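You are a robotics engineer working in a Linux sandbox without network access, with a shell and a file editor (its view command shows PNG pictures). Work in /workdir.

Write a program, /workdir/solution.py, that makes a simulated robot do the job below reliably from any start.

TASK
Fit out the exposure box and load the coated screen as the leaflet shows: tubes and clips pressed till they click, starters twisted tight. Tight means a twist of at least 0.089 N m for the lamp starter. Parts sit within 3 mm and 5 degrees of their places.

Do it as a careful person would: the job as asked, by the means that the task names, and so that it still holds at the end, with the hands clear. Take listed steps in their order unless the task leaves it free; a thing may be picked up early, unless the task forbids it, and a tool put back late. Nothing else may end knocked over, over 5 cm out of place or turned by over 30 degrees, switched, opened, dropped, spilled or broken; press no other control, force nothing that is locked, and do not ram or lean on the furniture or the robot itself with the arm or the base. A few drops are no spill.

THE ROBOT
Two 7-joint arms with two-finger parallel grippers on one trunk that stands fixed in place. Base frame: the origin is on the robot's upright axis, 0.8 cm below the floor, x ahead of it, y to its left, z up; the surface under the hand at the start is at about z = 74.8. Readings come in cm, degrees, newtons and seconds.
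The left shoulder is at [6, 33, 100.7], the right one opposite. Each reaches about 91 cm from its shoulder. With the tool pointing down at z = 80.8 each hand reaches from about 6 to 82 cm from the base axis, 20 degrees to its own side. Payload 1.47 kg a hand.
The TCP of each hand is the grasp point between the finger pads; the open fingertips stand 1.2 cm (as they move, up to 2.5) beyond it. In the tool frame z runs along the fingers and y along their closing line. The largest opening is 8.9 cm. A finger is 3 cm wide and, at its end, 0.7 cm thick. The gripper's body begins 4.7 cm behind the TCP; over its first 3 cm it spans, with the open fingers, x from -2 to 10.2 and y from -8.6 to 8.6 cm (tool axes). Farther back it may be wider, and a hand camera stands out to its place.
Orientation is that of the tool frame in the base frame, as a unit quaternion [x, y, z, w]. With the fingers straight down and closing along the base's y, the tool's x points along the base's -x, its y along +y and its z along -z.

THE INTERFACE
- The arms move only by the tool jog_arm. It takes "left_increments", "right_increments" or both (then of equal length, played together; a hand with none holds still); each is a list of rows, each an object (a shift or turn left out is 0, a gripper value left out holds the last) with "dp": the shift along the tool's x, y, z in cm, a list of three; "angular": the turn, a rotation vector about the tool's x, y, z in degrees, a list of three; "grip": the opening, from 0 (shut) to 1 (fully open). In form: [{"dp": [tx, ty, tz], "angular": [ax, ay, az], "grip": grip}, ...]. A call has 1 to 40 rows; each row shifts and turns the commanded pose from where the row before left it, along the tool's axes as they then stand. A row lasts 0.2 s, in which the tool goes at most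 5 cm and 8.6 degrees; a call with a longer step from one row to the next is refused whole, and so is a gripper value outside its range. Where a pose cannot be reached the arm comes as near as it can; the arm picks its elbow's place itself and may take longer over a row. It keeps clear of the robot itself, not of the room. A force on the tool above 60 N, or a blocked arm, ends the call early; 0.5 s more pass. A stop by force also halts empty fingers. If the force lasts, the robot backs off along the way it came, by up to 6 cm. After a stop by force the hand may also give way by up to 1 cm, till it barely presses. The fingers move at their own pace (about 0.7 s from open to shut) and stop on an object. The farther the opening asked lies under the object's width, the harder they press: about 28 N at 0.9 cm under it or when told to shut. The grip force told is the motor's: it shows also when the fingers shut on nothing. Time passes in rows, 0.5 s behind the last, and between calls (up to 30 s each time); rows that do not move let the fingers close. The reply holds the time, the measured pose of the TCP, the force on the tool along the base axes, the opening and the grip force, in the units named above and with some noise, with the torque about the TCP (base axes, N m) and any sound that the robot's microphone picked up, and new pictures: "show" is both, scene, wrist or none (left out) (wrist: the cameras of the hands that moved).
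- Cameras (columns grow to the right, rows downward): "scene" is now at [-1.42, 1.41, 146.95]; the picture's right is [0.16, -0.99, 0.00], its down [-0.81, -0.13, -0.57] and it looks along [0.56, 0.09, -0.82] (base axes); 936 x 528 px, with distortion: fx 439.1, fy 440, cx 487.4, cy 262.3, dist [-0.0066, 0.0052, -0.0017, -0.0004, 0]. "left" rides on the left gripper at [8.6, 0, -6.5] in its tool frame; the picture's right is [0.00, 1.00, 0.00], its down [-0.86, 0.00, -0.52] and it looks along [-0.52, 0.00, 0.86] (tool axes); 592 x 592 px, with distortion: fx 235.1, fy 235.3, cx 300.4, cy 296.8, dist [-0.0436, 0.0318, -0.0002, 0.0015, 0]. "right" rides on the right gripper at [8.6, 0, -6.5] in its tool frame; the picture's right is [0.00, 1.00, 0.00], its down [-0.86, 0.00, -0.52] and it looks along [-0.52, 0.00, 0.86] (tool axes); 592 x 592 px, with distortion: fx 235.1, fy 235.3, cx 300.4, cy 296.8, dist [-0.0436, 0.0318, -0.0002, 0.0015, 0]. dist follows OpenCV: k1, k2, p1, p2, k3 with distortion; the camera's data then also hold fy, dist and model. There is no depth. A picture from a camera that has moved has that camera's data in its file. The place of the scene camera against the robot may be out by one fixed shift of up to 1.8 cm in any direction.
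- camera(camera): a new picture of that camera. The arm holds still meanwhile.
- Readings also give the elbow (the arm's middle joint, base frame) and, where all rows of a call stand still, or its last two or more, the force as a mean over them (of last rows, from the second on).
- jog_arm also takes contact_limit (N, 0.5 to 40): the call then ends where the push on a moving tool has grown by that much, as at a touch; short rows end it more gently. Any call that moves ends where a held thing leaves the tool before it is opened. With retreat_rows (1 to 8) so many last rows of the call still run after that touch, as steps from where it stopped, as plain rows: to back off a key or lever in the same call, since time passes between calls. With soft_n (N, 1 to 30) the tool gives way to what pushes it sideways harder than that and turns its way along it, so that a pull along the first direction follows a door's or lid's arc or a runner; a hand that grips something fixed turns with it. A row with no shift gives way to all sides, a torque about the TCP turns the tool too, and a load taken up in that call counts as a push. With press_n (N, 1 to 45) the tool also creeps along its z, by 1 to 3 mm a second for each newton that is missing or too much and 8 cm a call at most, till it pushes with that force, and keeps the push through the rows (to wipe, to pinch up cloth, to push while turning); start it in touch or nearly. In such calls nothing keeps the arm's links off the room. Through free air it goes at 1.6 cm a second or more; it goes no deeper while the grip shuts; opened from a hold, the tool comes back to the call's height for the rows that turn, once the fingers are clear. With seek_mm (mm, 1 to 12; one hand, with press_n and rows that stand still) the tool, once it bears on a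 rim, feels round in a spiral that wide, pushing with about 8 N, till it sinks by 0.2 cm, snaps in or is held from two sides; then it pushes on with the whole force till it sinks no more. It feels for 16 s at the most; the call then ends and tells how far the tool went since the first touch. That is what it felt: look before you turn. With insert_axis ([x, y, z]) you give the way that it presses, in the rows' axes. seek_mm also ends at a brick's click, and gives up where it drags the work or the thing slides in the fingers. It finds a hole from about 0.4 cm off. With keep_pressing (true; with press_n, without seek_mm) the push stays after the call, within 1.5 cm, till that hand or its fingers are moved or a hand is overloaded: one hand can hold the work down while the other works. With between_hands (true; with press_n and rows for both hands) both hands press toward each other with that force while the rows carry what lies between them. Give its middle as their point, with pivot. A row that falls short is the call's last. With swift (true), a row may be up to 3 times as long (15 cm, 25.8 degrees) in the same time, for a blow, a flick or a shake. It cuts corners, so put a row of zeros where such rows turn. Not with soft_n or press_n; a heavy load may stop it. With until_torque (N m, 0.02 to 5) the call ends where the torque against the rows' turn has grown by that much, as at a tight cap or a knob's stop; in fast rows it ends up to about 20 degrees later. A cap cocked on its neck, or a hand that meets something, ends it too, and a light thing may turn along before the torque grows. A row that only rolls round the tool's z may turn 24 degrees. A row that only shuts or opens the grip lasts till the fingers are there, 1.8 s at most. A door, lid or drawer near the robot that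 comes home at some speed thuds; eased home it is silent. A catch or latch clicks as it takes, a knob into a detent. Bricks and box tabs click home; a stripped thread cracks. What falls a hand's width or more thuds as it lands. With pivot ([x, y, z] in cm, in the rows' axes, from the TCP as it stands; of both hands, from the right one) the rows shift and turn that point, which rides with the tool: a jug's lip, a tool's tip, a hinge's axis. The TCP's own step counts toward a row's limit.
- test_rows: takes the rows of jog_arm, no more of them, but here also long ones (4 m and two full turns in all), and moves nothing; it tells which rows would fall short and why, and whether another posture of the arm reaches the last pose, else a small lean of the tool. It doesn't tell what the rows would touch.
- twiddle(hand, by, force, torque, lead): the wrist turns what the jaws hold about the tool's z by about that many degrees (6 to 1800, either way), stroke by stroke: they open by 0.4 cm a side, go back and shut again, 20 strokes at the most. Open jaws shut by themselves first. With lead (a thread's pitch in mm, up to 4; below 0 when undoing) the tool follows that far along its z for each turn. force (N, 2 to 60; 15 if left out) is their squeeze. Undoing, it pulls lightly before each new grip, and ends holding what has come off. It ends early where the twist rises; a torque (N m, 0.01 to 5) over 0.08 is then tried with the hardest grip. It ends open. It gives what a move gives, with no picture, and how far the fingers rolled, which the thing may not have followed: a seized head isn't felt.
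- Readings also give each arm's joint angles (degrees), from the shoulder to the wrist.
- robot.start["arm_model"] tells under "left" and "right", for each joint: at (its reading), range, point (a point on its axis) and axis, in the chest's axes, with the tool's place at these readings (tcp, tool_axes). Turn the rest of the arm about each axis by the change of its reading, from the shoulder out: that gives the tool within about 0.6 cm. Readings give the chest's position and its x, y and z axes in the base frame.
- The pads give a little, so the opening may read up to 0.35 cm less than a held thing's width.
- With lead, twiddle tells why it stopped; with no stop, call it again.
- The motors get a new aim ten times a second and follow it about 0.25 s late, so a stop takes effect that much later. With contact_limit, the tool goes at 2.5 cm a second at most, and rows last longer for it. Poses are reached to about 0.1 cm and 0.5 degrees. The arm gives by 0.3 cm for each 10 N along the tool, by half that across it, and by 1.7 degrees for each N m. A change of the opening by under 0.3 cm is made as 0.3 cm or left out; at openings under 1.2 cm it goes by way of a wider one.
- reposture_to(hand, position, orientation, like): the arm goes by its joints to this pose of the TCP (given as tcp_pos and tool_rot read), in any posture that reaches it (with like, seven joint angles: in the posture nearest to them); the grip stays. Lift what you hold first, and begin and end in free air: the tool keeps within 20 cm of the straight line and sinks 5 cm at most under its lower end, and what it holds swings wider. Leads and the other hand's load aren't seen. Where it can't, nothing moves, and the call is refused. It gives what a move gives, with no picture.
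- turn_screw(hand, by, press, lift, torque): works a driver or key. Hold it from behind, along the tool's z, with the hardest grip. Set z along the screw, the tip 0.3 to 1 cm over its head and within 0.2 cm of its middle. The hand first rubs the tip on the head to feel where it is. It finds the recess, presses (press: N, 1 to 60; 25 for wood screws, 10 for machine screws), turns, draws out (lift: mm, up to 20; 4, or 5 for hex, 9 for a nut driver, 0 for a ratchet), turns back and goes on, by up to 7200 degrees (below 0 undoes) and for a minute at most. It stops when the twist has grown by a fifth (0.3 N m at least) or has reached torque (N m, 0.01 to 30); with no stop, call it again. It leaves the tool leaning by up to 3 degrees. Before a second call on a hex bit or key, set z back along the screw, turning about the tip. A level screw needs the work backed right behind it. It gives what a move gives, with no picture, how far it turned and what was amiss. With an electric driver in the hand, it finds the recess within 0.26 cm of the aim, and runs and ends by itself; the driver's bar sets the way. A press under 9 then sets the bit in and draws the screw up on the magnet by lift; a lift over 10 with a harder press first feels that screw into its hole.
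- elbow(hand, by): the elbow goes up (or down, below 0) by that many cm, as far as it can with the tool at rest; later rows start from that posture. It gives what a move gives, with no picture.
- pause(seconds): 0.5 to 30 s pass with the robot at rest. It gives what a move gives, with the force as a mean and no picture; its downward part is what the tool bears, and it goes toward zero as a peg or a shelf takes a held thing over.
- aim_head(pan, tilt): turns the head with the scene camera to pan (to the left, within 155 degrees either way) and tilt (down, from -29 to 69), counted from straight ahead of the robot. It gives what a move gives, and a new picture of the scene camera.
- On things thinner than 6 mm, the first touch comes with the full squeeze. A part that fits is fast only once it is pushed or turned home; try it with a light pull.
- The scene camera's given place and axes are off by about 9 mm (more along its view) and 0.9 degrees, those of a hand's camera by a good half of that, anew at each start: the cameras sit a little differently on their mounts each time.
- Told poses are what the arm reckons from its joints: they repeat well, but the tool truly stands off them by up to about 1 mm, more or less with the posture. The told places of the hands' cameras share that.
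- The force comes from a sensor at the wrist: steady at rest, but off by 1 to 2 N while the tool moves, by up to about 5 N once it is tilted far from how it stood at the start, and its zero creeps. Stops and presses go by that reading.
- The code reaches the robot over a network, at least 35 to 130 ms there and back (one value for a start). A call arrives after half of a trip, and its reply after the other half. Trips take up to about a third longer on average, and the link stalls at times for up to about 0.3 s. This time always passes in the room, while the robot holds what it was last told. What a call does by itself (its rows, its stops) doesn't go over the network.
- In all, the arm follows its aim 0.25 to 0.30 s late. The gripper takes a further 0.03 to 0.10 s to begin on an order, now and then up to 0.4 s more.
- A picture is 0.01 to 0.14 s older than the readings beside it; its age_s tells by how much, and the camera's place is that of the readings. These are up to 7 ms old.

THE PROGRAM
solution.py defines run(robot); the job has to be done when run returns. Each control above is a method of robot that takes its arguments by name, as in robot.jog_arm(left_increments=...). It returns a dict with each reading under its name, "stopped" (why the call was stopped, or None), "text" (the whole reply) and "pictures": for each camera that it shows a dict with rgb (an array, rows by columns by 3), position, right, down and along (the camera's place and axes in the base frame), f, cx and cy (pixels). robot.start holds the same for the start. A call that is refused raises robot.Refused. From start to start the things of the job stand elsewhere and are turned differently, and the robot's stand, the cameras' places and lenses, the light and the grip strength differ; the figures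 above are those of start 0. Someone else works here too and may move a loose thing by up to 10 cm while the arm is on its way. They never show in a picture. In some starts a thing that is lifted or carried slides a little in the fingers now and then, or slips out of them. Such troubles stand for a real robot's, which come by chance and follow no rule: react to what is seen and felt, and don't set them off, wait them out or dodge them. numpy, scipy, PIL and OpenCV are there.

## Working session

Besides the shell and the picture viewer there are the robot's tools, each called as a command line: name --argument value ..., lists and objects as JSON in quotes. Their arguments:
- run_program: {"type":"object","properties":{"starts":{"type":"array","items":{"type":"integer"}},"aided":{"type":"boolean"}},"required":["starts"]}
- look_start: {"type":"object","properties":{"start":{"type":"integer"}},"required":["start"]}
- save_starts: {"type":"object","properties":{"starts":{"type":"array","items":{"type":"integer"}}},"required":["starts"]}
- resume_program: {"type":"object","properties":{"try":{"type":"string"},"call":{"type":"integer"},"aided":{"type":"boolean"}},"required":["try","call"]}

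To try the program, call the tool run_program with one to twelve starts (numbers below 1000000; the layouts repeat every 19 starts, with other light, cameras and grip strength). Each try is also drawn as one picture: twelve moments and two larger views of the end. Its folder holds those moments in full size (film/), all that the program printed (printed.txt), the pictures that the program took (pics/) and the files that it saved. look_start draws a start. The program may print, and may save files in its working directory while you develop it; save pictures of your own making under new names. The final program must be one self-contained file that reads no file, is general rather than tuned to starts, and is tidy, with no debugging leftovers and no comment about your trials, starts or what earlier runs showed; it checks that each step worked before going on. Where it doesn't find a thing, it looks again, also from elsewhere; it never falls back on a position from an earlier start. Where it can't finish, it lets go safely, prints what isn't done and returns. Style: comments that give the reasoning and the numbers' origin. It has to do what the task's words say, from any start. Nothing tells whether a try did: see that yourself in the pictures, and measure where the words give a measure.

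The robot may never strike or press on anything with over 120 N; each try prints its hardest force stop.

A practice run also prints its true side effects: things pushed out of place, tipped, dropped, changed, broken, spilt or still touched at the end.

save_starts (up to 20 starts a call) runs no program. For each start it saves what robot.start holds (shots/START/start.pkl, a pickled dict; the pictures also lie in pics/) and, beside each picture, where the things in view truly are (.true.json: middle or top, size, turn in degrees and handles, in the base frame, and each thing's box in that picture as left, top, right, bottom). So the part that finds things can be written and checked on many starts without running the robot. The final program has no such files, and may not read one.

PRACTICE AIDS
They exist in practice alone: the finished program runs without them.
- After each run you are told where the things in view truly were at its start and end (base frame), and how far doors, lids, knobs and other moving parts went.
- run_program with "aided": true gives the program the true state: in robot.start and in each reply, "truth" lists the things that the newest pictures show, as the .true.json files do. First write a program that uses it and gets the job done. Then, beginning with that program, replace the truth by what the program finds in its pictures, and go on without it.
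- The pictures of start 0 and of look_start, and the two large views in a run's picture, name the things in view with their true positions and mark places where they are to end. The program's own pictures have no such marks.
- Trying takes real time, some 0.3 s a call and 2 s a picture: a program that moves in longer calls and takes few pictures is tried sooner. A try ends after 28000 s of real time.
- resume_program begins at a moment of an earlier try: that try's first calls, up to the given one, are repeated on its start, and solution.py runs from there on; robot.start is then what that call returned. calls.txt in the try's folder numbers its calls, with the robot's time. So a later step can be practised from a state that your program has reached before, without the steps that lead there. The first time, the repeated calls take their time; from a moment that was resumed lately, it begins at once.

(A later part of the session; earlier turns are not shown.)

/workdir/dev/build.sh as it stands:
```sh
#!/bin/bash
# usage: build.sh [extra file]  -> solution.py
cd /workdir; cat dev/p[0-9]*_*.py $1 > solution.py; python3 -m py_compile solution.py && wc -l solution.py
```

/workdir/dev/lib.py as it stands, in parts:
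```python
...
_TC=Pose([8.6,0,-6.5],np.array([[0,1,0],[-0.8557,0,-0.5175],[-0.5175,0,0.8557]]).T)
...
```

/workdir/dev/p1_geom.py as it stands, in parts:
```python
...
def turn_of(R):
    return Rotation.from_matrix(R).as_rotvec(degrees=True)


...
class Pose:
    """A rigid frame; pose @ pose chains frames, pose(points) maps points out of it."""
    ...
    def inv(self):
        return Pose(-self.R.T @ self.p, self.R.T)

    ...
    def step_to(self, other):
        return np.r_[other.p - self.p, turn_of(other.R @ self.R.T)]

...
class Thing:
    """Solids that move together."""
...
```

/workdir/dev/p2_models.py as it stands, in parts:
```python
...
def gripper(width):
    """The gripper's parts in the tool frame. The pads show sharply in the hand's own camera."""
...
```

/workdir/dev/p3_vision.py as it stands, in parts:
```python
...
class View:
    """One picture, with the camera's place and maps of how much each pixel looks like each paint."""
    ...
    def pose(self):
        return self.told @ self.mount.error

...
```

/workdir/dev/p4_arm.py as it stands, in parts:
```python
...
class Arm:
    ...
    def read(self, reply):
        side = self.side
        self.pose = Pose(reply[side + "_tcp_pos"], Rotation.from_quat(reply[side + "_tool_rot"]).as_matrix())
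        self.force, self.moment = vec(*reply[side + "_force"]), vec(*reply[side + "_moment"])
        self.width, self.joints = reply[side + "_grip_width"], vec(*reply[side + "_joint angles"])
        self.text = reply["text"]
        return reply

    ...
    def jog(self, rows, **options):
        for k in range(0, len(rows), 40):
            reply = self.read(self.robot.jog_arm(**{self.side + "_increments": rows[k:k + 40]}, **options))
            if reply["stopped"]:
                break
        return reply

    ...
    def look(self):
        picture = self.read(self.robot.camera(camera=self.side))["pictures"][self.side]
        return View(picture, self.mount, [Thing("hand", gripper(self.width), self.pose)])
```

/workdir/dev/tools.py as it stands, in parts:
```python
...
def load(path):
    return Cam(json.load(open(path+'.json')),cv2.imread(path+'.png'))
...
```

```bash
cd /workdir && cat dev/p3_vision.py dev/p4_arm.py
```

```text
# ---------------------------------------------------------------- seeing

class View:
    """One picture, with the camera's place and maps of how much each pixel looks like each paint."""

    def __init__(self, picture, mount=None, hand=None):
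        self.rgb = picture["rgb"].astype(np.float32)
        axes = np.array([picture["right"], picture["down"], picture["along"]], float).T
        self.told = Pose(picture["position"], Rotation.from_matrix(axes).as_matrix())
        self.focal = vec(picture["f"], picture.get("fy", picture["f"]))
        self.centre = vec(picture["cx"], picture["cy"])
        self.dist = np.array(picture.get("dist", np.zeros(5)), float)
        self.size = vec(self.rgb.shape[1], self.rgb.shape[0])
        self.mount = mount or Mount()
        self.hand = hand or []  # the gripper's own parts, which hide what is behind them
        self.soft = cv2.GaussianBlur(self.rgb, (0, 0), 0.7)
        # Logarithms of colour ratios do not change with the light's strength. The bench is
        # grey, so its median takes out the colour cast. The 4 keeps noise in the dark small.
        r, g, b = np.moveaxis(np.log(self.soft + 4), 2, 0)
        light, red, blue = np.log(self.soft.mean(2) + 4), r - g, b - g
        grey = (light > 4.1) & (light < 5.4) & (np.abs(red) < 0.16) & (np.abs(blue + 0.1) < 0.18)
        for _ in range(2):
            if grey.sum() > 500:
                light, red, blue = (m - np.median(m[grey]) for m in (light, red, blue))
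                grey &= (np.abs(red) < 0.06) & (np.abs(blue) < 0.08)
        self.light, self.red, self.blue = light, red, blue

    def likeness(self, paint):
        """A map that rises by about 1 from the usual surroundings into this paint."""
        light, red, blue = self.light, self.red, self.blue
        if paint == YELLOW:
            return np.clip((-blue - 0.3) / 0.6, 0, 1.5)
        if paint == GREEN:
            return np.clip(-red / 0.7, -0.3, 1)
        if paint == BLUE:
            return np.clip((blue - red) / 0.5, 0, 1)
        if paint == LILAC:
            return np.clip((blue + 0.5 * red) / 0.3, -0.5, 1.2)
        if paint == BLACK:
            return -light / 0.8
        if paint == STEEL:
            return (np.minimum(blue - red, 0.1) - 0.6 * light) / 0.5
        if paint == WHITE:
            return (1.5 * np.minimum(blue - red, 0.0) + light) / 0.5
        return np.clip((red - blue) / 0.4, 0, 2)

    @property
    def pose(self):
        return self.told @ self.mount.error

    def project(self, points, pose=None):
        q = (pose or self.pose).local(points)
        depth = np.maximum(q[..., 2], 0.1)
        x, y = np.clip(q[..., 0] / depth, -2, 2), np.clip(q[..., 1] / depth, -2, 2)
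        k1, k2, p1, p2, k3 = self.dist
        r2 = x * x + y * y
        k = 1 + r2 * (k1 + r2 * (k2 + r2 * k3))
        return np.stack([x * k + 2 * p1 * x * y + p2 * (r2 + 2 * x * x),
                         y * k + 2 * p2 * x * y + p1 * (r2 + 2 * y * y)], -1) * self.focal + self.centre

    def rays(self, pixels):
        spot = ((np.asarray(pixels, float) - self.centre) / self.focal).reshape(-1, 1, 2)
        spot = cv2.undistortPointsIter(spot, np.eye(3), self.dist, None, None, (3, 20, 1e-7)).reshape(-1, 2)
        return unit(np.c_[spot, np.ones(len(spot))]) @ self.pose.R.T

    def on_level(self, pixels, z):
        """Where the pixels' rays meet the level plane at height z."""
        rays, eye = self.rays(pixels), self.pose.p
        return eye + rays * ((z - eye[2]) / np.minimum(rays[:, 2], -0.02))[:, None]

    def shows(self, pixels, border=4):
        return ((pixels > border) & (pixels < self.size - 1 - border)).all(-1)


class Mount:
    """How a camera truly sits against its told place, in the camera's own axes."""

    def __init__(self):
        self.error = Pose()


def sample(image, pixels):
    """Values of an image at an (n, m, 2) array of pixel places."""
    return cv2.remap(image, pixels.astype(np.float32), None, cv2.INTER_LINEAR, borderMode=cv2.BORDER_REPLICATE)


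def outline(thing, view, others):
    """Points on the thing's edges where the view should show a change of paint.

    Returns the points in the thing's frame, for each the direction in the picture that leads
    out of the more telling of the two paints, and that paint."""
    eye = view.pose.p
    pixel = norm(thing.pose.p - eye) / view.focal[0]
    local, tangent = (np.vstack(a) for a in zip(*(
        s.edges(thing.pose.local(eye), 4 * pixel) for s in thing.solids if s.paint > PLAIN)))
    points = thing.pose(local)
    inside = view.shows(view.project(points))
    local, points, tangent = local[inside], points[inside], tangent[inside] @ thing.pose.R.T
    depth = np.linalg.norm(points - eye, axis=1)
    rays = unit(points - eye)
    across = unit(np.cross(rays, tangent)) / view.focal[0]
    scene = [thing] + [t for t in [*others, *view.hand] if t is not thing]
    n = len(rays)
    far, paint, _ = cast(scene, eye, np.vstack([rays, rays - 1.3 * across, rays + 1.3 * across]))
    one, other = paint[n:2 * n], paint[2 * n:]
    keep = (far[:n] > depth - 0.06) & (one != other) & (one >= 0) & (other >= 0) & (np.maximum(one, other) > PLAIN)
    here = view.project(points[keep])
    along = unit(view.project(points[keep] + 0.02 * tangent[keep]) - here)
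    normal = np.c_[-along[:, 1], along[:, 0]]
    outward = (view.project(points[keep] + 2 * across[keep]) - here) * np.sign(one - other)[keep, None]
    normal *= np.sign((normal * outward).sum(1))[:, None]
    return local[keep], normal, np.maximum(one, other)[keep]


def find_edges(view, pixels, normal, paint, reach):
    """Along each normal: how far off the edge lies (pixels), and how clear it is (0 to 1).

    The paint's likeness picks the edge. The step in plain colour then fixes it to a fraction
    of a pixel, since ratios lean toward the darker side."""
    steps = np.arange(-reach - 3, reach + 3.01, 0.5)
    line = pixels[:, None] + steps[:, None] * normal[:, None]
    along = np.c_[-normal[:, 1], normal[:, 0]][:, None]
    profile = np.zeros(line.shape[:2], np.float32)
    for p in np.unique(paint):
        image = view.likeness(p)
        profile[paint == p] = sum(sample(image, (line + k * along)[paint == p]) for k in (-1, 0, 1)) / 3
    fall = profile[:, 3:-9] - profile[:, 9:-3]
    best = np.argmax(np.minimum(fall, 0.8 + 0.1 * fall) * np.exp(-0.5 * (steps[6:-6] / reach) ** 2), 1)
    rows = np.arange(len(best))
    clear = np.clip((fall[rows, best] - 0.08) / 0.25, 0, 1)
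    colour = sum(sample(view.soft, line + k * along) for k in (-0.8, 0, 0.8))
    near = colour[rows[:, None], best[:, None] + np.arange(13)]
    step = unit(near[:, 10] - near[:, 2])
    slope = ((near[:, 2:] - near[:, :-2]) * step[:, None]).sum(2)
    top = 2 + np.argmax(slope[:, 2:-2], 1)
    a, b, c = (slope[rows, top + k] for k in (-2, 0, 2))
    fine = np.clip((a - c) / np.minimum(2 * (a - 2 * b + c), -1e-6), -0.5, 0.5)
    return steps[best + 1 + top] + fine, clear


def fit(thing, views, others, sigma, reaches=(6, 3, 2, 2), axes=np.eye(3), mount=None):
    """Move the thing till its outline lies on the pictures' edges.

    sigma tells how far it may be off: shifts (cm) and turns (degrees) along `axes`. With
    `mount`, that camera's error is solved for as well, from the thing and the finger pads.
    Returns the thing at its new pose and the share of its outline that was found there."""
    basis = np.kron(np.eye(2), axes) * np.asarray(sigma, float)
    start, first_error = thing.pose, mount.error if mount else None
    x = np.zeros(12 if mount else 6)
    share = 0.0

    def poses(x):
        return start.nudged(basis @ x[:6]), first_error.nudged(MOUNT_SIGMA * x[6:]) if mount else None

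    def misses(x):
        pose, error = poses(x)
        return np.concatenate([
            ((v.project((fixed or pose)(local), v.told @ error if v.mount is mount else None) - edge) * normal).sum(1)
            for v, fixed, local, normal, edge, _ in found])

    for reach in reaches:
        found = []
        for view in views:
            for seen in [thing] + (view.hand if view.mount is mount else []):
                local, normal, paint = outline(seen, view, others if seen is thing else [])
                if len(local):
                    pixels = view.project(seen.pose(local))
                    off, clear = find_edges(view, pixels, normal, paint, reach)
                    fixed = None if seen is thing else seen.pose
                    found.append((view, fixed, local, normal, pixels + off[:, None] * normal, clear))
        if sum(len(f[2]) for f in found) < 8:
            return thing, 0.0
        clear = np.concatenate([f[5] for f in found])
        miss = misses(x)
        slopes = np.array([misses(x + 1e-3 * e) - miss for e in np.eye(len(x))]).T / 1e-3
        step = np.zeros(len(x))
        for scale in (0.7, 0.5, 0.35, 0.25, 0.25):  # false edges lose their weight bit by bit
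            weight = clear / (1 + ((miss + slopes @ step) / (scale * reach)) ** 2) ** 2
            step = -np.linalg.solve(slopes.T @ (slopes * weight[:, None]) + np.eye(len(x)),
                                    slopes.T @ (weight * miss) + x)
        x += step
        share = float(np.mean(clear * (np.abs(miss + slopes @ step) < 1.0)))
        thing = thing.at(poses(x)[0])
        if mount:
            mount.error = poses(x)[1]
    return thing, share


# ---------------------------------------------------------------- the arms

DOWN = np.diag([-1.0, 1.0, -1.0])  # fingers down, closing along y, the camera looking along +x
FULL_OPENING = 8.9
ROW_SHIFT, ROW_TURN = 4.0, 8.0  # a little under a row's limits of 5 cm and 8.6 degrees


class Trouble(Exception):
    """A step did not work out."""


def aimed(p, yaw, lean=(0, 0)):
    """Tool pose with its camera facing `yaw`, leant by a turn about its level x and y axes."""
    return Pose(p, turn([0, 0, yaw]) @ turn([lean[0], lean[1], 0]) @ DOWN)


def yaw_and_lean(pose):
    """The inverse of aimed()."""
    lean = swing(-UP, pose.axis)
    yaw = heading(lean.T @ -pose.R[:, 0])
    return yaw, (turn([0, 0, -yaw]) @ turn_of(lean))[:2]


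class Arm:
    """One arm: its kinematics, its latest readings and its moves."""

    def __init__(self, robot, side):
        self.robot, self.side = robot, side
        model, start = robot.start["arm_model"][side], robot.start
        chest = Pose(start["chest position"], np.array(start["chest axes"], float).T)
        self.points, self.axes = chest(model["point"]), unit(model["axis"]) @ chest.R.T
        self.zero, self.limits = vec(*model["at"]), np.array(model["range"], float)
        self.tool = chest @ Pose(model["tcp"], np.array(model["tool_axes"], float).T)
        self.shoulder = self.points[0]
        self.sign = 1 if side == "left" else -1  # the arms mirror each other
        self.mount = Mount()
        self.read(start)

    def read(self, reply):
        side = self.side
        self.pose = Pose(reply[side + "_tcp_pos"], Rotation.from_quat(reply[side + "_tool_rot"]).as_matrix())
        self.force, self.moment = vec(*reply[side + "_force"]), vec(*reply[side + "_moment"])
        self.width, self.joints = reply[side + "_grip_width"], vec(*reply[side + "_joint angles"])
        self.text = reply["text"]
        return reply

    # -- kinematics, for many postures at once

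    def chain(self, joints):
        """The joints' points and axes and the tool's place and axes."""
        n = len(joints)
        R, shift = np.tile(np.eye(3), (n, 1, 1)), np.zeros((n, 3))
        points, axes = np.empty((n, 7, 3)), np.empty((n, 7, 3))
        for j, angle in enumerate(np.radians(joints - self.zero).T):
            points[:, j], axes[:, j] = R @ self.points[j] + shift, R @ self.axes[j]
            K = np.cross(np.eye(3), self.axes[j])
            R = R @ (np.eye(3) + np.sin(angle)[:, None, None] * K + (1 - np.cos(angle))[:, None, None] * (K @ K))
            shift = points[:, j] - R @ self.points[j]
        return points, axes, R @ self.tool.p + shift, R @ self.tool.R

    def bearing(self, pose):
        """The camera's yaw counted from the arm's outward direction, 0 to 360 degrees.

        The last joint is at its stop near 0 and 360, so no move may cross there."""
        return (yaw_and_lean(pose)[0] - heading(pose.p - self.shoulder)) % 360

    def solve(self, poses):
        """Elbow-up joint angles for each pose, and how many degrees each has to spare."""
        goal, frame = np.array([p.p for p in poses]), np.array([p.R for p in poses])
        joints = np.tile(vec(0, 15, 0, 95, 0, 75, 0), (len(poses), 1))
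        out = goal - 20 * frame[:, :, 2] - self.shoulder
        joints[:, 0] = -self.sign * np.degrees(np.arctan2(out[:, 1], out[:, 0]))
        joints[:, 6] = [self.sign * (self.bearing(p) - 180) for p in poses]
        free = [0, 1, 3, 4, 5, 6]  # the third joint stays at 0, which keeps the elbow up
        for _ in range(14):
            points, axes, p, R = self.chain(joints)
            spin = 0.5 * np.cross(R, frame, axis=1).sum(2)
            miss = np.c_[goal - p, 30 * spin]  # a radian counts as 30 cm
            J = np.concatenate([np.cross(axes, p[:, None] - points), 30 * axes], 2)[:, free]
            step = np.degrees(np.linalg.solve(J @ J.transpose(0, 2, 1) + 0.5 * np.eye(6), J @ miss[..., None])[..., 0])
            joints[:, free] += step / np.maximum(np.abs(step).max(1, keepdims=True) / 25, 1)
        spare = np.minimum(joints - self.limits[:, 0], self.limits[:, 1] - joints).min(1) - 12
        # The elbow is straight at 23 degrees and the wrist at 0; both are kept well bent.
        spare = np.minimum(spare, np.minimum(joints[:, 3] - 42, joints[:, 5] - 18))
        return joints, np.where(np.linalg.norm(miss, axis=1) < 0.2, spare, -90.0)

    # -- moves

    def rows(self, poses, shift=ROW_SHIFT, turning=ROW_TURN):
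        """Rows that lead from where the tool is through the poses."""
        rows, last = [], self.pose
        for pose in poses:
            way, spin = pose.p - last.p, turn_of(last.R.T @ pose.R)
            n = int(max(norm(way) / shift, norm(spin) / turning)) + 1
            for k in range(n):
                axes = last.R @ turn(spin * k / n)
                rows.append({"dp": (way @ axes / n).tolist(), "angular": (spin / n).tolist()})
            last = pose
        return rows

    def jog(self, rows, **options):
        for k in range(0, len(rows), 40):
            reply = self.read(self.robot.jog_arm(**{self.side + "_increments": rows[k:k + 40]}, **options))
            if reply["stopped"]:
                break
        return reply

    def go(self, *poses, shift=ROW_SHIFT, turning=ROW_TURN, opening=None, **options):
        rows = self.rows(poses, shift, turning)
        if opening is not None:
            rows[0]["grip"] = min(opening / FULL_OPENING, 1.0)
        return self.jog(rows, **options)

    def grip(self, opening):
        return self.jog([{"grip": float(np.clip(opening / FULL_OPENING, 0, 1))}])

    def reposture(self, pose):
        """Go there by the joints, ending with the elbow up."""
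        self.read(self.robot.reposture_to(hand=self.side, position=pose.p.tolist(),
                                          orientation=Rotation.from_matrix(pose.R).as_quat().tolist(),
                                          like=self.solve([pose])[0][0].tolist()))

    def route(self, start, goal):
        """Poses that swing round the shoulder from start to goal without crossing the wrist's stop."""
        ends = []
        for pose in (start, goal):
            out = pose.p - self.shoulder
            ends.append(vec(norm(out[:2]), heading(out), pose.p[2], self.bearing(pose), *yaw_and_lean(pose)[1]))
        change = ends[1] - ends[0]
        n = int(max(norm(goal.p - start.p) / 3.6, norm([change[1] + change[3], *change[4:]]) / 7.6)) + 1
        poses = []
        for share in np.arange(1, n + 1) / n:
            radius, azimuth, z, bearing, *lean = ends[0] + share * change
            p = self.shoulder + turn([0, 0, azimuth]) @ vec(radius, 0, 0)
            poses.append(aimed([p[0], p[1], z], azimuth + bearing, lean))
        return poses

    def look(self):
        picture = self.read(self.robot.camera(camera=self.side))["pictures"][self.side]
        return View(picture, self.mount, [Thing("hand", gripper(self.width), self.pose)])
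```

```bash
cd /workdir && cat dev/lib.py dev/x_cal.py /tmp/m.py; cat dev/x_survey.py; cat dev/tools.py
```

```text
import os,glob,json,pickle
_d=os.path.dirname(os.path.abspath(__file__))
def source(upto=99): return ''.join(open(f).read() for f in sorted(glob.glob(_d+'/p[0-9]*_*.py')) if int(os.path.basename(f)[1])<=upto)
exec(compile(source(),'all_src','exec'))
from tools import grid
np.set_printoptions(linewidth=200,precision=2,suppress=True)
_TC=Pose([8.6,0,-6.5],np.array([[0,1,0],[-0.8557,0,-0.5175],[-0.5175,0,0.8557]]).T)
def loadview(path,mount=None,width=8.88):
    d=json.load(open(path+'.json')); d['rgb']=cv2.imread(path+'.png')[...,::-1]
    v=View(d,mount)
    if 'scene' not in path:
        v.tool=v.told@_TC.inv(); v.hand=[Thing('hand',gripper(width),v.tool)]
    return v
def draw(view,things,others=(),k=2,crop=None,flip=True):
    im=cv2.resize(view.rgb[...,::-1].astype(np.uint8),None,fx=k,fy=k,interpolation=cv2.INTER_CUBIC)
    for t in things:
        l,n,p=outline(t,view,[o for o in list(others)+list(things) if o is not t])
        for q in view.project(t.pose(l)): cv2.circle(im,(int(round((q[0]+0.5)*k-0.5)),int(round((q[1]+0.5)*k-0.5))),1,(0,0,255),-1)
    if crop:
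        c=view.project(things[0].pose(things[0].hull.middle))*k; im=cv2.getRectSubPix(im,(crop,crop),(float(c[0]),float(c[1])))
    return np.ascontiguousarray(im[::-1,::-1]) if flip else im
def shapefit(make,par,free,pose,views,mount=None,psig=(1,1,1,1e-3,1e-3,3),reaches=(6,4,3,2,2,2),others=(),calfit=True):
    """dev: fit shape parameters too (make(par)->solids); edge points ride with their solid's scaled coordinates"""
    from scipy.optimize import least_squares
    par=dict(par)
    for reach in reaches:
        sol=make(par); th=Thing('x',sol,pose); F=[]
        for v in views:
            l,n,p=outline(th,v,others)
            if not len(l): continue
            px=v.project(pose(l)); off,cl=find_edges(v,px,n,p,reach)
            D=np.array([np.abs(s.distance(l))+(0 if s.paint>PLAIN else 9)+_edgedist(s,l) for s in sol]); own=D.argmin(0)
            F.append((v,l,n,px+off[:,None]*n,cl,own))
        e0=mount.error if mount else None
        def un(x):
            q=dict(par); q.update({k:par[k]+x[12+i] for i,k in enumerate(free)})
            return q,pose.nudged(x[:6]*psig),(e0.nudged(x[6:12]*calfit) if mount else None)
        def res(x):
            q,ps,e=un(x); s2=make(q); out=[]
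            for v,l,n,ed,cl,own in F:
                l2=l.copy()
                for j in np.unique(own):
                    a,b=sol[j],s2[j]; m=own==j; rel=(l[m]-a.middle); sc=np.tile(b.half/a.half,(m.sum(),1))
                    if getattr(a,'bore',0):
                        inner=np.hypot(rel[:,0],rel[:,1])<(a.bore+a.radius)/2; sc[inner,:2]=b.bore/a.bore
                    l2[m]=b.middle+rel*sc
                out.append(((v.project(ps(l2),v.told@e if e is not None and v.mount is mount else None)-ed)*n).sum(1)*cl)
            return np.concatenate(out+[x*0.3])
        r=least_squares(res,np.zeros(12+len(free)),loss='cauchy',f_scale=0.2*reach,max_nfev=15)
        par,pose,e=un(r.x)
        if mount: mount.error=e
    print('n',len(r.fun),'med|res| %.2f'%np.median(np.abs(r.fun)),'pose',pose.p,'yaw %.2f'%pose.yaw,pose.axis, *(('cal',mount.error.p,turn_of(mount.error.R)) if mount else ()))
    print({k:round(float(par[k]),2) for k in free})
    return par,pose
def _edgedist(s,l):
    if isinstance(s,Block):
        q=np.sort(np.abs(np.abs(l-s.middle)-s.half),1); return q[:,1]
    return 0

np.set_printoptions(linewidth=200,precision=2,suppress=True)
def run(robot):
    L,R=Arm(robot,'left'),Arm(robot,'right')
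    T={t['name']:t for t in robot.start['truth']} if isinstance(robot.start['truth'],list) else None
    def mv(a,pose,**k):
        q,sp=a.solve([pose])
        if sp[0]<0: print('skip',pose.p,q,sp); return False
        r=a.go(*a.route(a.pose,pose),**k); return True
    R.reposture(aimed([8,-68,108],90)); L.reposture(aimed([8,68,108],-90))
    b=T['exposure box']; z0=b['foot_top_z'][0]; B=flat([*b['centre'][:2],z0],b['yaw'])
    print('box',b['centre'],b['yaw'],z0)
    for a in (L,R):
        home=a.pose
        out=(B.p-a.shoulder)*[1,1,0]; az=heading(out); c=a.shoulder*[1,1,0]+unit(out)*min(norm(out),62)+[0,0,z0]
        for (dx,dy,z),b,lean in (((-8,0,24),40,(0,0)),((-4,-8,22),90,(0,0)),((-4,8,22),90,(0,25)),((0,0,22),180,(0,25)),((-4,8,22),270,(0,0)),((-4,-8,22),270,(0,25)),((-4,0,20),270,(25,0)),((-10,0,20),320,(0,-20))):
            if mv(a,aimed(c+turn([0,0,az])@[dx,dy,z],az+b,lean)): a.look()
        if a is R:
            p=vec(45,-55,z0+8)
            mv(a,aimed(p+[0,0,15],90)); mv(a,aimed(p,90))
            for w in (8.9,2.0):
                a.grip(w); a.go(aimed(p-[0,0,4.7],90)); f0=a.force[2]
                r=a.go(aimed(p-[0,0,7.5],90),shift=0.1,contact_limit=2)
                print('touch',a.width,a.pose.p,a.force,f0,'tip z',a.pose.p[2]-tip_length(a.width),r['stopped'])
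                a.go(aimed(p,90))
        else:
            p=B([0,0,15]); mv(a,aimed(p+[0,0,10],az+180)); mv(a,aimed(p,az+180)); a.grip(2.0); a.look()
            a.go(aimed(B([0,0,5]),az+180)); f0=a.force[2]
            r=a.go(aimed(B([0,0,3]),az+180),shift=0.1,contact_limit=2)
            print('touch floor',a.width,a.pose.p,a.force,f0,'tip z',a.pose.p[2]-tip_length(a.width),r['stopped'])
            a.go(aimed(B([0,0,25]),az+180))
            mv(a,home)
    print(R.text)
import sys; sys.path.insert(0,'dev')
from lib import *
D='runs/004_start0/pics/'
P=dict(L=17.5,W=14,H=6.7,il=15.8,iw=11.0,fl=1.6,led=6.3,sx=12.2,sy=6.2,sr=1.45,sh=1.0,hx1=8.2,hx2=-14.2,ht=0.4,hw=1.1,hh=2.6,stx=11,sty=13.1,sr2=0.35,sth=7.8,rl=17,rw=12.2)
def make(q):
    s=[Block(PLAIN,both(q['il']),both(q['iw']),(0,q['fl']))]
    for k in (-1,1):
        s+=[Block(BLUE,both(q['L']),(k*q['rw'],k*q['W']),(0,q['H'])),Block(BLUE,(k*q['rl'],k*q['L']),both(q['rw']),(0,q['H']))]
        s+=[Block(BLUE,both(q['rl']),(k*q['iw'],k*q['rw']),(q['fl'],q['led'])),Block(BLUE,(k*q['il'],k*q['rl']),both(q['iw']),(q['fl'],q['led']))]
        for j in (-1,1): s.append(Drum(WHITE,q['sr2'],(q['H'],q['sth']),(j*q['stx'],k*q['sty'])))
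    for k in (-1,0,1):
        s.append(Drum(BLACK,q['sr'],(q['fl'],q['fl']+q['sh']),(q['sx'],k*q['sy'])))
        for x in (q['hx1'],q['hx2']): s.append(Block(HIDES,(x-q['ht'],x+q['ht']),(k*q['sy']-q['hw'],k*q['sy']+q['hw']),(q['fl'],q['fl']+q['hh'])))
    return s
cal={}
for side,ids in (('left',(8,10,13,15,18,20,22,25,27)),('right',(78,80,83,85,87,89,92,94,96))):
    m=Mount(); V=[loadview(D+f'{i:03d}_{side}',m) for i in ids]
    th=Thing('b',make(P),flat([46.5,22,74.8],-6))
    th,sh=fit(th,V,[],(1,1,1,.01,.01,2),(14,10,6,4,3,2,2),mount=m)
    print(side,th.pose.p,'%.2f'%th.pose.yaw,'%.2f'%sh,m.error.p,turn_of(m.error.R))
    for v in V:
        t2,s2=fit(th,[v],[],(1,1,1,.01,.01,2),(3,2,2)); print('   ',th.pose.step_to(t2.pose)[[0,1,2,5]],'%.2f'%s2)
    for sub in ((0,1,2,3,4),(5,6,7,8),(0,2,4),(0,2,4,6,7)):
        m2=Mount(); V2=[loadview(D+f'{ids[i]:03d}_{side}',m2) for i in sub]
        t2,s2=fit(th.at(flat([46.5,22,74.8],-6)),V2,[],(1,1,1,.01,.01,2),(14,10,6,4,3,2,2),mount=m2); print(sub,t2.pose.p,m2.error.p,turn_of(m2.error.R))
    cal[side]=(m.error.p,m.error.R,th.pose.p,th.pose.R)
    par,pose=shapefit(make,P,['il','iw','fl','led','sx','sy','sr','sh','stx','sty','sr2','sth','L','W'],th.pose,V,m,reaches=(2,2),psig=(1,1,1,1e-3,1e-3,1))
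pickle.dump(cal,open('tmp/cal4.pkl','wb'))

np.set_printoptions(linewidth=200,precision=2,suppress=True)
def run(robot):
    L,R=Arm(robot,'left'),Arm(robot,'right')
    def mv(a,pose,**k):
        q,sp=a.solve([pose])
        if sp[0]<0: print('skip',pose.p,q,sp); return False
        r=a.go(*a.route(a.pose,pose),**k)
        print(a.side[0],pose.p,'err',pose.step_to(a.pose),'q',a.joints.round(),'ik',q[0].round(),r['stopped']); return True
    def look(a):
        r=robot.camera(camera=a.side); 
    R.reposture(aimed([8,-68,108],90)); print(R.text)
    L.reposture(aimed([8,68,108],-90)); print(L.joints,R.joints)
    robot.camera(camera='scene')
    print(robot.test_rows(left_increments=[{'dp':[0,0,10]},{'dp':[0,90,0]}]))
    B=flat([46.5,22,74.8],-6)
    for a,home in ((L,L.pose),(R,R.pose)):
        az=heading(B.p-a.shoulder)
        for z,back,bs in ((26,6,(40,110,180,250,320)),(16,5,(320,230,140,50))):
            for b in bs:
                c=B.p if a is L else B.p-9*unit((B.p-a.shoulder)*[1,1,0])
                if mv(a,aimed(c+[0,0,z]-turn([0,0,az+b])@[back,0,0],az+b)): look(a)
        if a is L:
            for k in range(3):
                a.go(aimed(B.p+[0,0,16],az+50)); print('again',aimed(B.p+[0,0,16],az+50).step_to(a.pose))
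            for c,zs in (([35.3,63,75],(20,10)),([58,60,75],(20,12))):
                az=heading(c-a.shoulder)
                for z in zs:
                    for b in (40,130,220,310):
                        if mv(a,aimed(vec(*c)+[0,0,z]-turn([0,0,az+b])@[5,0,0],az+b)): look(a)
            mv(a,aimed([40,60,105],az+180)); mv(a,home)
    a=R
    for c,zs in (([42,-13,75],(20,11)),([60,-17,75],(14,))):
        az=heading(c-a.shoulder)
        for z in zs:
            for b in (40,130,220,310):
                if mv(a,aimed(vec(*c)+[0,0,z]-turn([0,0,az+b])@[5,0,0],az+b)): look(a)
    # the right hand as the left camera sees it
    mv(R,aimed([45,-5,100],180))
    mv(L,aimed([45,22,104],-90,(0,-50)))
    for w in (8.9,4.45,2.2):
        R.grip(w); print(w,R.width); look(L)
    mv(R,aimed([45,-5,100],90)); look(L); R.grip(8.9); look(L)
    print(R.text)
import json, numpy as np, cv2
class Cam:
    def __init__(s,d,rgb):
        s.p=np.array(d['position'],float); s.R=np.array([d['right'],d['down'],d['along']],float)
        s.K=np.array([[d['f'],0,d['cx']],[0,d.get('fy',d['f']),d['cy']],[0,0,1]]); s.dist=np.array(d.get('dist',[0]*5),float); s.bgr=rgb
    def proj(s,P):
        P=np.asarray(P,float); q=(P-s.p)@s.R.T; x=q[...,0]/q[...,2]; y=q[...,1]/q[...,2]; r2=x*x+y*y
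        k1,k2,p1,p2,k3=s.dist; k=1+k1*r2+k2*r2*r2+k3*r2**3
        return np.stack([s.K[0,0]*(x*k+2*p1*x*y+p2*(r2+2*x*x))+s.K[0,2], s.K[1,1]*(y*k+p1*(r2+2*y*y)+2*p2*x*y)+s.K[1,2]],-1)
    def ray(s,uv):
        uv=np.asarray(uv,float); n=cv2.undistortPointsIter(uv.reshape(-1,1,2),s.K,s.dist,None,None,(3,30,1e-9)).reshape(-1,2)
        d=np.c_[n,np.ones(len(n))]@s.R; d/=np.linalg.norm(d,axis=1)[:,None]; return d.reshape(uv.shape[:-1]+(3,))
    def at(s,uv,z):
        d=s.ray(uv); return s.p+d*((z-s.p[2])/d[...,2])[...,None]
    def ortho(s,o,ex,ey,w,h,res):
        # image with columns along ex, rows along ey, centred on o
        a=(np.arange(int(w/res))+0.5)*res-w/2; b=(np.arange(int(h/res))+0.5)*res-h/2
        P=np.asarray(o,float)+a[None,:,None]*np.asarray(ex)+b[:,None,None]*np.asarray(ey)
        m=s.proj(P).astype(np.float32)
        return cv2.remap(s.bgr,m[...,0],m[...,1],cv2.INTER_CUBIC)
def load(path):
    return Cam(json.load(open(path+'.json')),cv2.imread(path+'.png'))
def tri(cams,uvs):
    A=np.zeros((3,3)); b=np.zeros(3)
    for c,uv in zip(cams,uvs):
        d=c.ray(uv); M=np.eye(3)-np.outer(d,d); A+=M; b+=M@c.p
    P=np.linalg.solve(A,b); return P,[float(np.round(np.linalg.norm(c.proj(P)-uv),1)) for c,uv in zip(cams,uvs)]
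def grid(ims,n):
    h=max(i.shape[0] for i in ims); w=max(i.shape[1] for i in ims)
    ims=[cv2.copyMakeBorder(i,0,h-i.shape[0],0,w-i.shape[1],0) for i in ims]
    while len(ims)%n: ims.append(np.zeros_like(ims[0]))
    return np.vstack([np.hstack(ims[i:i+n]) for i in range(0,len(ims),n)])
```

View /workdir/start0/pics/000_scene.png

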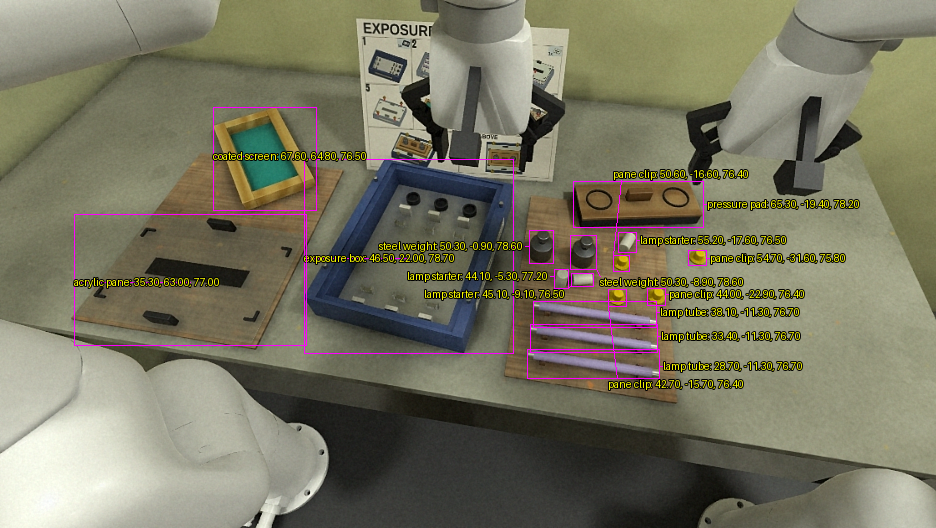

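```bash
cd /workdir && ls runs/004_start0 runs/004_start0/pics | head -40; cat runs/004_start0/pics/008_left.json; ls shots/0 shots/0/pics; python3 -c "
import json;print(json.dumps(json.load(open('shots/0/pics/000_scene.true.json')))[:3500])"
```

```text
runs/004_start0:
calls.txt
film
film.png
pics
printed.txt
solution.py

runs/004_start0/pics:
000_left.json
000_left.png
000_right.json
000_right.png
000_scene.json
000_scene.png
004_scene.json
004_scene.png
008_left.json
008_left.png
010_left.json
010_left.png
013_left.json
013_left.png
015_left.json
015_left.png
018_left.json
018_left.png
020_left.json
020_left.png
022_left.json
022_left.png
025_left.json
025_left.png
027_left.json
027_left.png
033_left.json
033_left.png
036_left.json
036_left.png
038_left.json
{"position": [32.89, 15.79, 106.93], "right": [-0.4099, 0.9121, 0.007], "down": [0.7832, 0.348, 0.5153], "along": [0.4676, 0.2166, -0.857], "f": 235.1, "cx": 300.4, "cy": 296.8, "fy": 235.3, "dist": [-0.0436, 0.0318, -0.0002, 0.0015, 0], "model": "radial", "age_s": 0.109}shots/0:
pics
start.pkl

shots/0/pics:
000_left.json
000_left.png
000_left.true.json
000_right.json
000_right.png
000_right.true.json
000_scene.json
000_scene.png
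000_scene.true.json
{"time_s": 0.0, "things": [{"name": "exposure box", "centre": [46.5, 22.0, 78.7], "size": [35.0, 28.0, 7.8], "yaw": -6.0, "tilt": 0, "foot_top_z": [74.8, 82.6], "box": [304, 159, 513, 353]}, {"name": "acrylic pane", "centre": [35.3, 63.0, 77.0], "size": [33.6, 24.0, 3.1], "yaw": -90.0, "tilt": 0, "foot_top_z": [75.4, 78.5], "box": [74, 214, 306, 345]}, {"name": "coated screen", "centre": [67.6, 64.8, 76.5], "size": [30.0, 15.0, 2.2], "yaw": 40.0, "tilt": 2, "foot_top_z": [74.8, 78.2], "box": [213, 107, 316, 210]}, {"name": "pressure pad", "centre": [65.3, -19.4, 78.2], "size": [24.5, 9.5, 5.6], "yaw": 102.0, "tilt": 0, "foot_top_z": [75.4, 81.0], "box": [573, 181, 703, 227]}, {"name": "steel weight", "centre": [50.3, -0.9, 78.6], "size": [4.4, 4.4, 6.3], "yaw": 90.0, "tilt": 0, "foot_top_z": [75.4, 81.7], "box": [529, 230, 553, 263]}, {"name": "steel weight", "centre": [50.3, -8.9, 78.6], "size": [4.4, 4.4, 6.3], "yaw": 90.0, "tilt": 0, "foot_top_z": [75.4, 81.7], "box": [570, 235, 596, 269]}, {"name": "lamp tube", "centre": [28.7, -11.3, 76.7], "size": [21.2, 1.6, 1.6], "yaw": -90.0, "tilt": 10, "foot_top_z": [75.8, 77.6], "box": [527, 349, 659, 378]}, {"name": "lamp tube", "centre": [33.4, -11.3, 76.7], "size": [21.2, 1.6, 1.6], "yaw": -90.0, "tilt": 10, "foot_top_z": [75.8, 77.6], "box": [530, 324, 657, 352]}, {"name": "lamp tube", "centre": [38.1, -11.3, 76.7], "size": [21.2, 1.6, 1.6], "yaw": -90.0, "tilt": 10, "foot_top_z": [75.8, 77.6], "box": [533, 301, 656, 327]}, {"name": "lamp starter", "centre": [55.2, -17.6, 76.5], "size": [2.1, 2.1, 3.6], "yaw": 155.0, "tilt": 90, "foot_top_z": [75.4, 77.6], "box": [618, 232, 636, 252]}, {"name": "lamp starter", "centre": [44.1, -5.3, 77.2], "size": [2.1, 2.1, 3.6], "yaw": 90.0, "tilt": 0, "foot_top_z":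 [75.4, 79.0], "box": [554, 269, 568, 288]}, {"name": "lamp starter", "centre": [45.1, -9.1, 76.5], "size": [2.1, 2.1, 3.6], "yaw": -77.0, "tilt": 90, "foot_top_z": [75.4, 77.6], "box": [571, 273, 593, 286]}, {"name": "pane clip", "centre": [42.7, -15.7, 76.4], "size": [3.2, 3.2, 1.9], "yaw": 90.0, "tilt": 0, "foot_top_z": [75.4, 77.3], "box": [608, 289, 626, 306]}, {"name": "pane clip", "centre": [44.0, -22.9, 76.4], "size": [3.2, 3.2, 1.9], "yaw": 90.0, "tilt": 0, "foot_top_z": [75.4, 77.3], "box": [647, 288, 665, 305]}, {"name": "pane clip", "centre": [50.6, -16.6, 76.4], "size": [3.2, 3.2, 1.9], "yaw": 90.0, "tilt": 0, "foot_top_z": [75.4, 77.3], "box": [613, 255, 629, 271]}, {"name": "pane clip", "centre": [54.7, -31.6, 75.8], "size": [3.2, 3.2, 1.9], "yaw": -8.0, "tilt": 0, "foot_top_z": [74.8, 76.7], "box": [688, 250, 706, 265]}]}
```

```bash
cd /workdir && python3 - <<'E'
import sys; sys.path.insert(0,'dev')
from lib import *
for s in (0,1,2,3,7):
    d=pickle.load(open(f'shots/{s}/start.pkl','rb'))
    if s==0: print(d.keys()); print(d['left_tcp_pos'],d['left_tool_rot'],{k:v for k,v in d['pictures']['left'].items() if k!='rgb'})
    for side in ('left','right'):
        p=Pose(d[side+'_tcp_pos'],Rotation.from_quat(d[side+'_tool_rot']).as_matrix())
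        v=View(d['pictures'][side]); m=p.inv()@v.told
        print(s,side,m.p,np.round(turn_of(_TC.R.T@m.R),3) if 0 else np.round(m.R[:,2],4),v.focal,v.centre)
E
```

```text
dict_keys(['stopped', 'text', 'time_s', 'left_tcp_pos', 'left_tool_rot', 'left_force', 'left_moment', 'left_grip_width', 'left_grip_force', 'left_joint angles', 'left_elbow', 'right_tcp_pos', 'right_tool_rot', 'right_force', 'right_moment', 'right_grip_width', 'right_grip_force', 'right_joint angles', 'right_elbow', 'chest position', 'chest axes', 'head pan, tilt', 'pictures', 'arm_model'])
[38.29, 8.28, 110.64] [0.001, 1.0, 0.0, 0.001] {'position': array([ 29.62,   8.33, 117.15]), 'right': array([ 0.,  1., -0.]), 'down': array([ 0.86, -0.  ,  0.52]), 'along': array([ 0.52, -0.  , -0.86]), 'f': 235.1, 'cx': 300.4, 'cy': 296.8, 'fy': 235.3, 'dist': array([-0.04,  0.03, -0.  ,  0.  ,  0.  ]), 'model': 'radial', 'age_s': 0.106}
0 left [ 8.66  0.03 -6.53] [-0.52  0.    0.86] [235.1 235.3] [300.4 296.8]
0 right [ 8.56 -0.08 -6.44] [-0.52  0.    0.86] [235.1 235.3] [300.4 296.8]
1 left [ 8.67  0.04 -6.52] [-0.52  0.    0.86] [235.1 235.3] [300.4 296.8]
1 right [ 8.58 -0.06 -6.45] [-0.52  0.    0.86] [235.1 235.3] [300.4 296.8]
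2 left [ 8.64  0.05 -6.52] [-0.52 -0.    0.86] [235.1 235.3] [300.4 296.8]
2 right [ 8.57 -0.03 -6.44] [-0.52 -0.    0.86] [235.1 235.3] [300.4 296.8]
3 left [ 8.67  0.07 -6.55] [-0.51 -0.    0.86] [235.1 235.3] [300.4 296.8]
3 right [ 8.57 -0.07 -6.38] [-0.52 -0.    0.86] [235.1 235.3] [300.4 296.8]
7 left [ 8.65  0.03 -6.57] [-0.52 -0.    0.86] [235.1 235.3] [300.4 296.8]
7 right [ 8.58 -0.11 -6.44] [-0.52 -0.    0.86] [235.1 235.3] [300.4 296.8]
```

```bash
cd /workdir && python3 - <<'E'
s=open('dev/p4_arm.py').read()
s=s.replace('''        picture = self.read(self.robot.camera(camera=self.side))["pictures"][self.side]
        return View(picture, self.mount, [Thing("hand", gripper(self.width), self.pose)])''','''        """A picture at rest; the still row makes it come with the pose that belongs to it."""
        picture = self.jog([{"dp": [0, 0, 0]}], show="wrist")["pictures"][self.side]
        return View(picture, self.mount, [Thing("hand", gripper(self.width), self.pose)])''')
open('dev/p4_arm.py','w').write(s)
s=open('dev/x_cal.py').read()
s=s.replace("def run(robot):\n","""LOG=[]
def snap(a):
    import pickle
    p0=a.pose; v=a.look(); m=a.pose.inv()@v.told
    LOG.append(dict(side=a.side,p=a.pose.p,R=a.pose.R,w=a.width,cam=v.told.p,camR=v.told.R,moved=p0.step_to(a.pose)))
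    pickle.dump(LOG,open('log.pkl','wb'))
def run(robot):
""").replace("a.look()\n","snap(a)\n").replace("v=snap(a)","v=a.look()")
open('dev/x_cal.py','w').write(s)
E
grep -n "look" dev/x_cal.py; dev/build.sh dev/x_cal.py
```

```text
6:    p0=a.pose; v=a.look(); m=a.pose.inv()@v.told
609 solution.py
```

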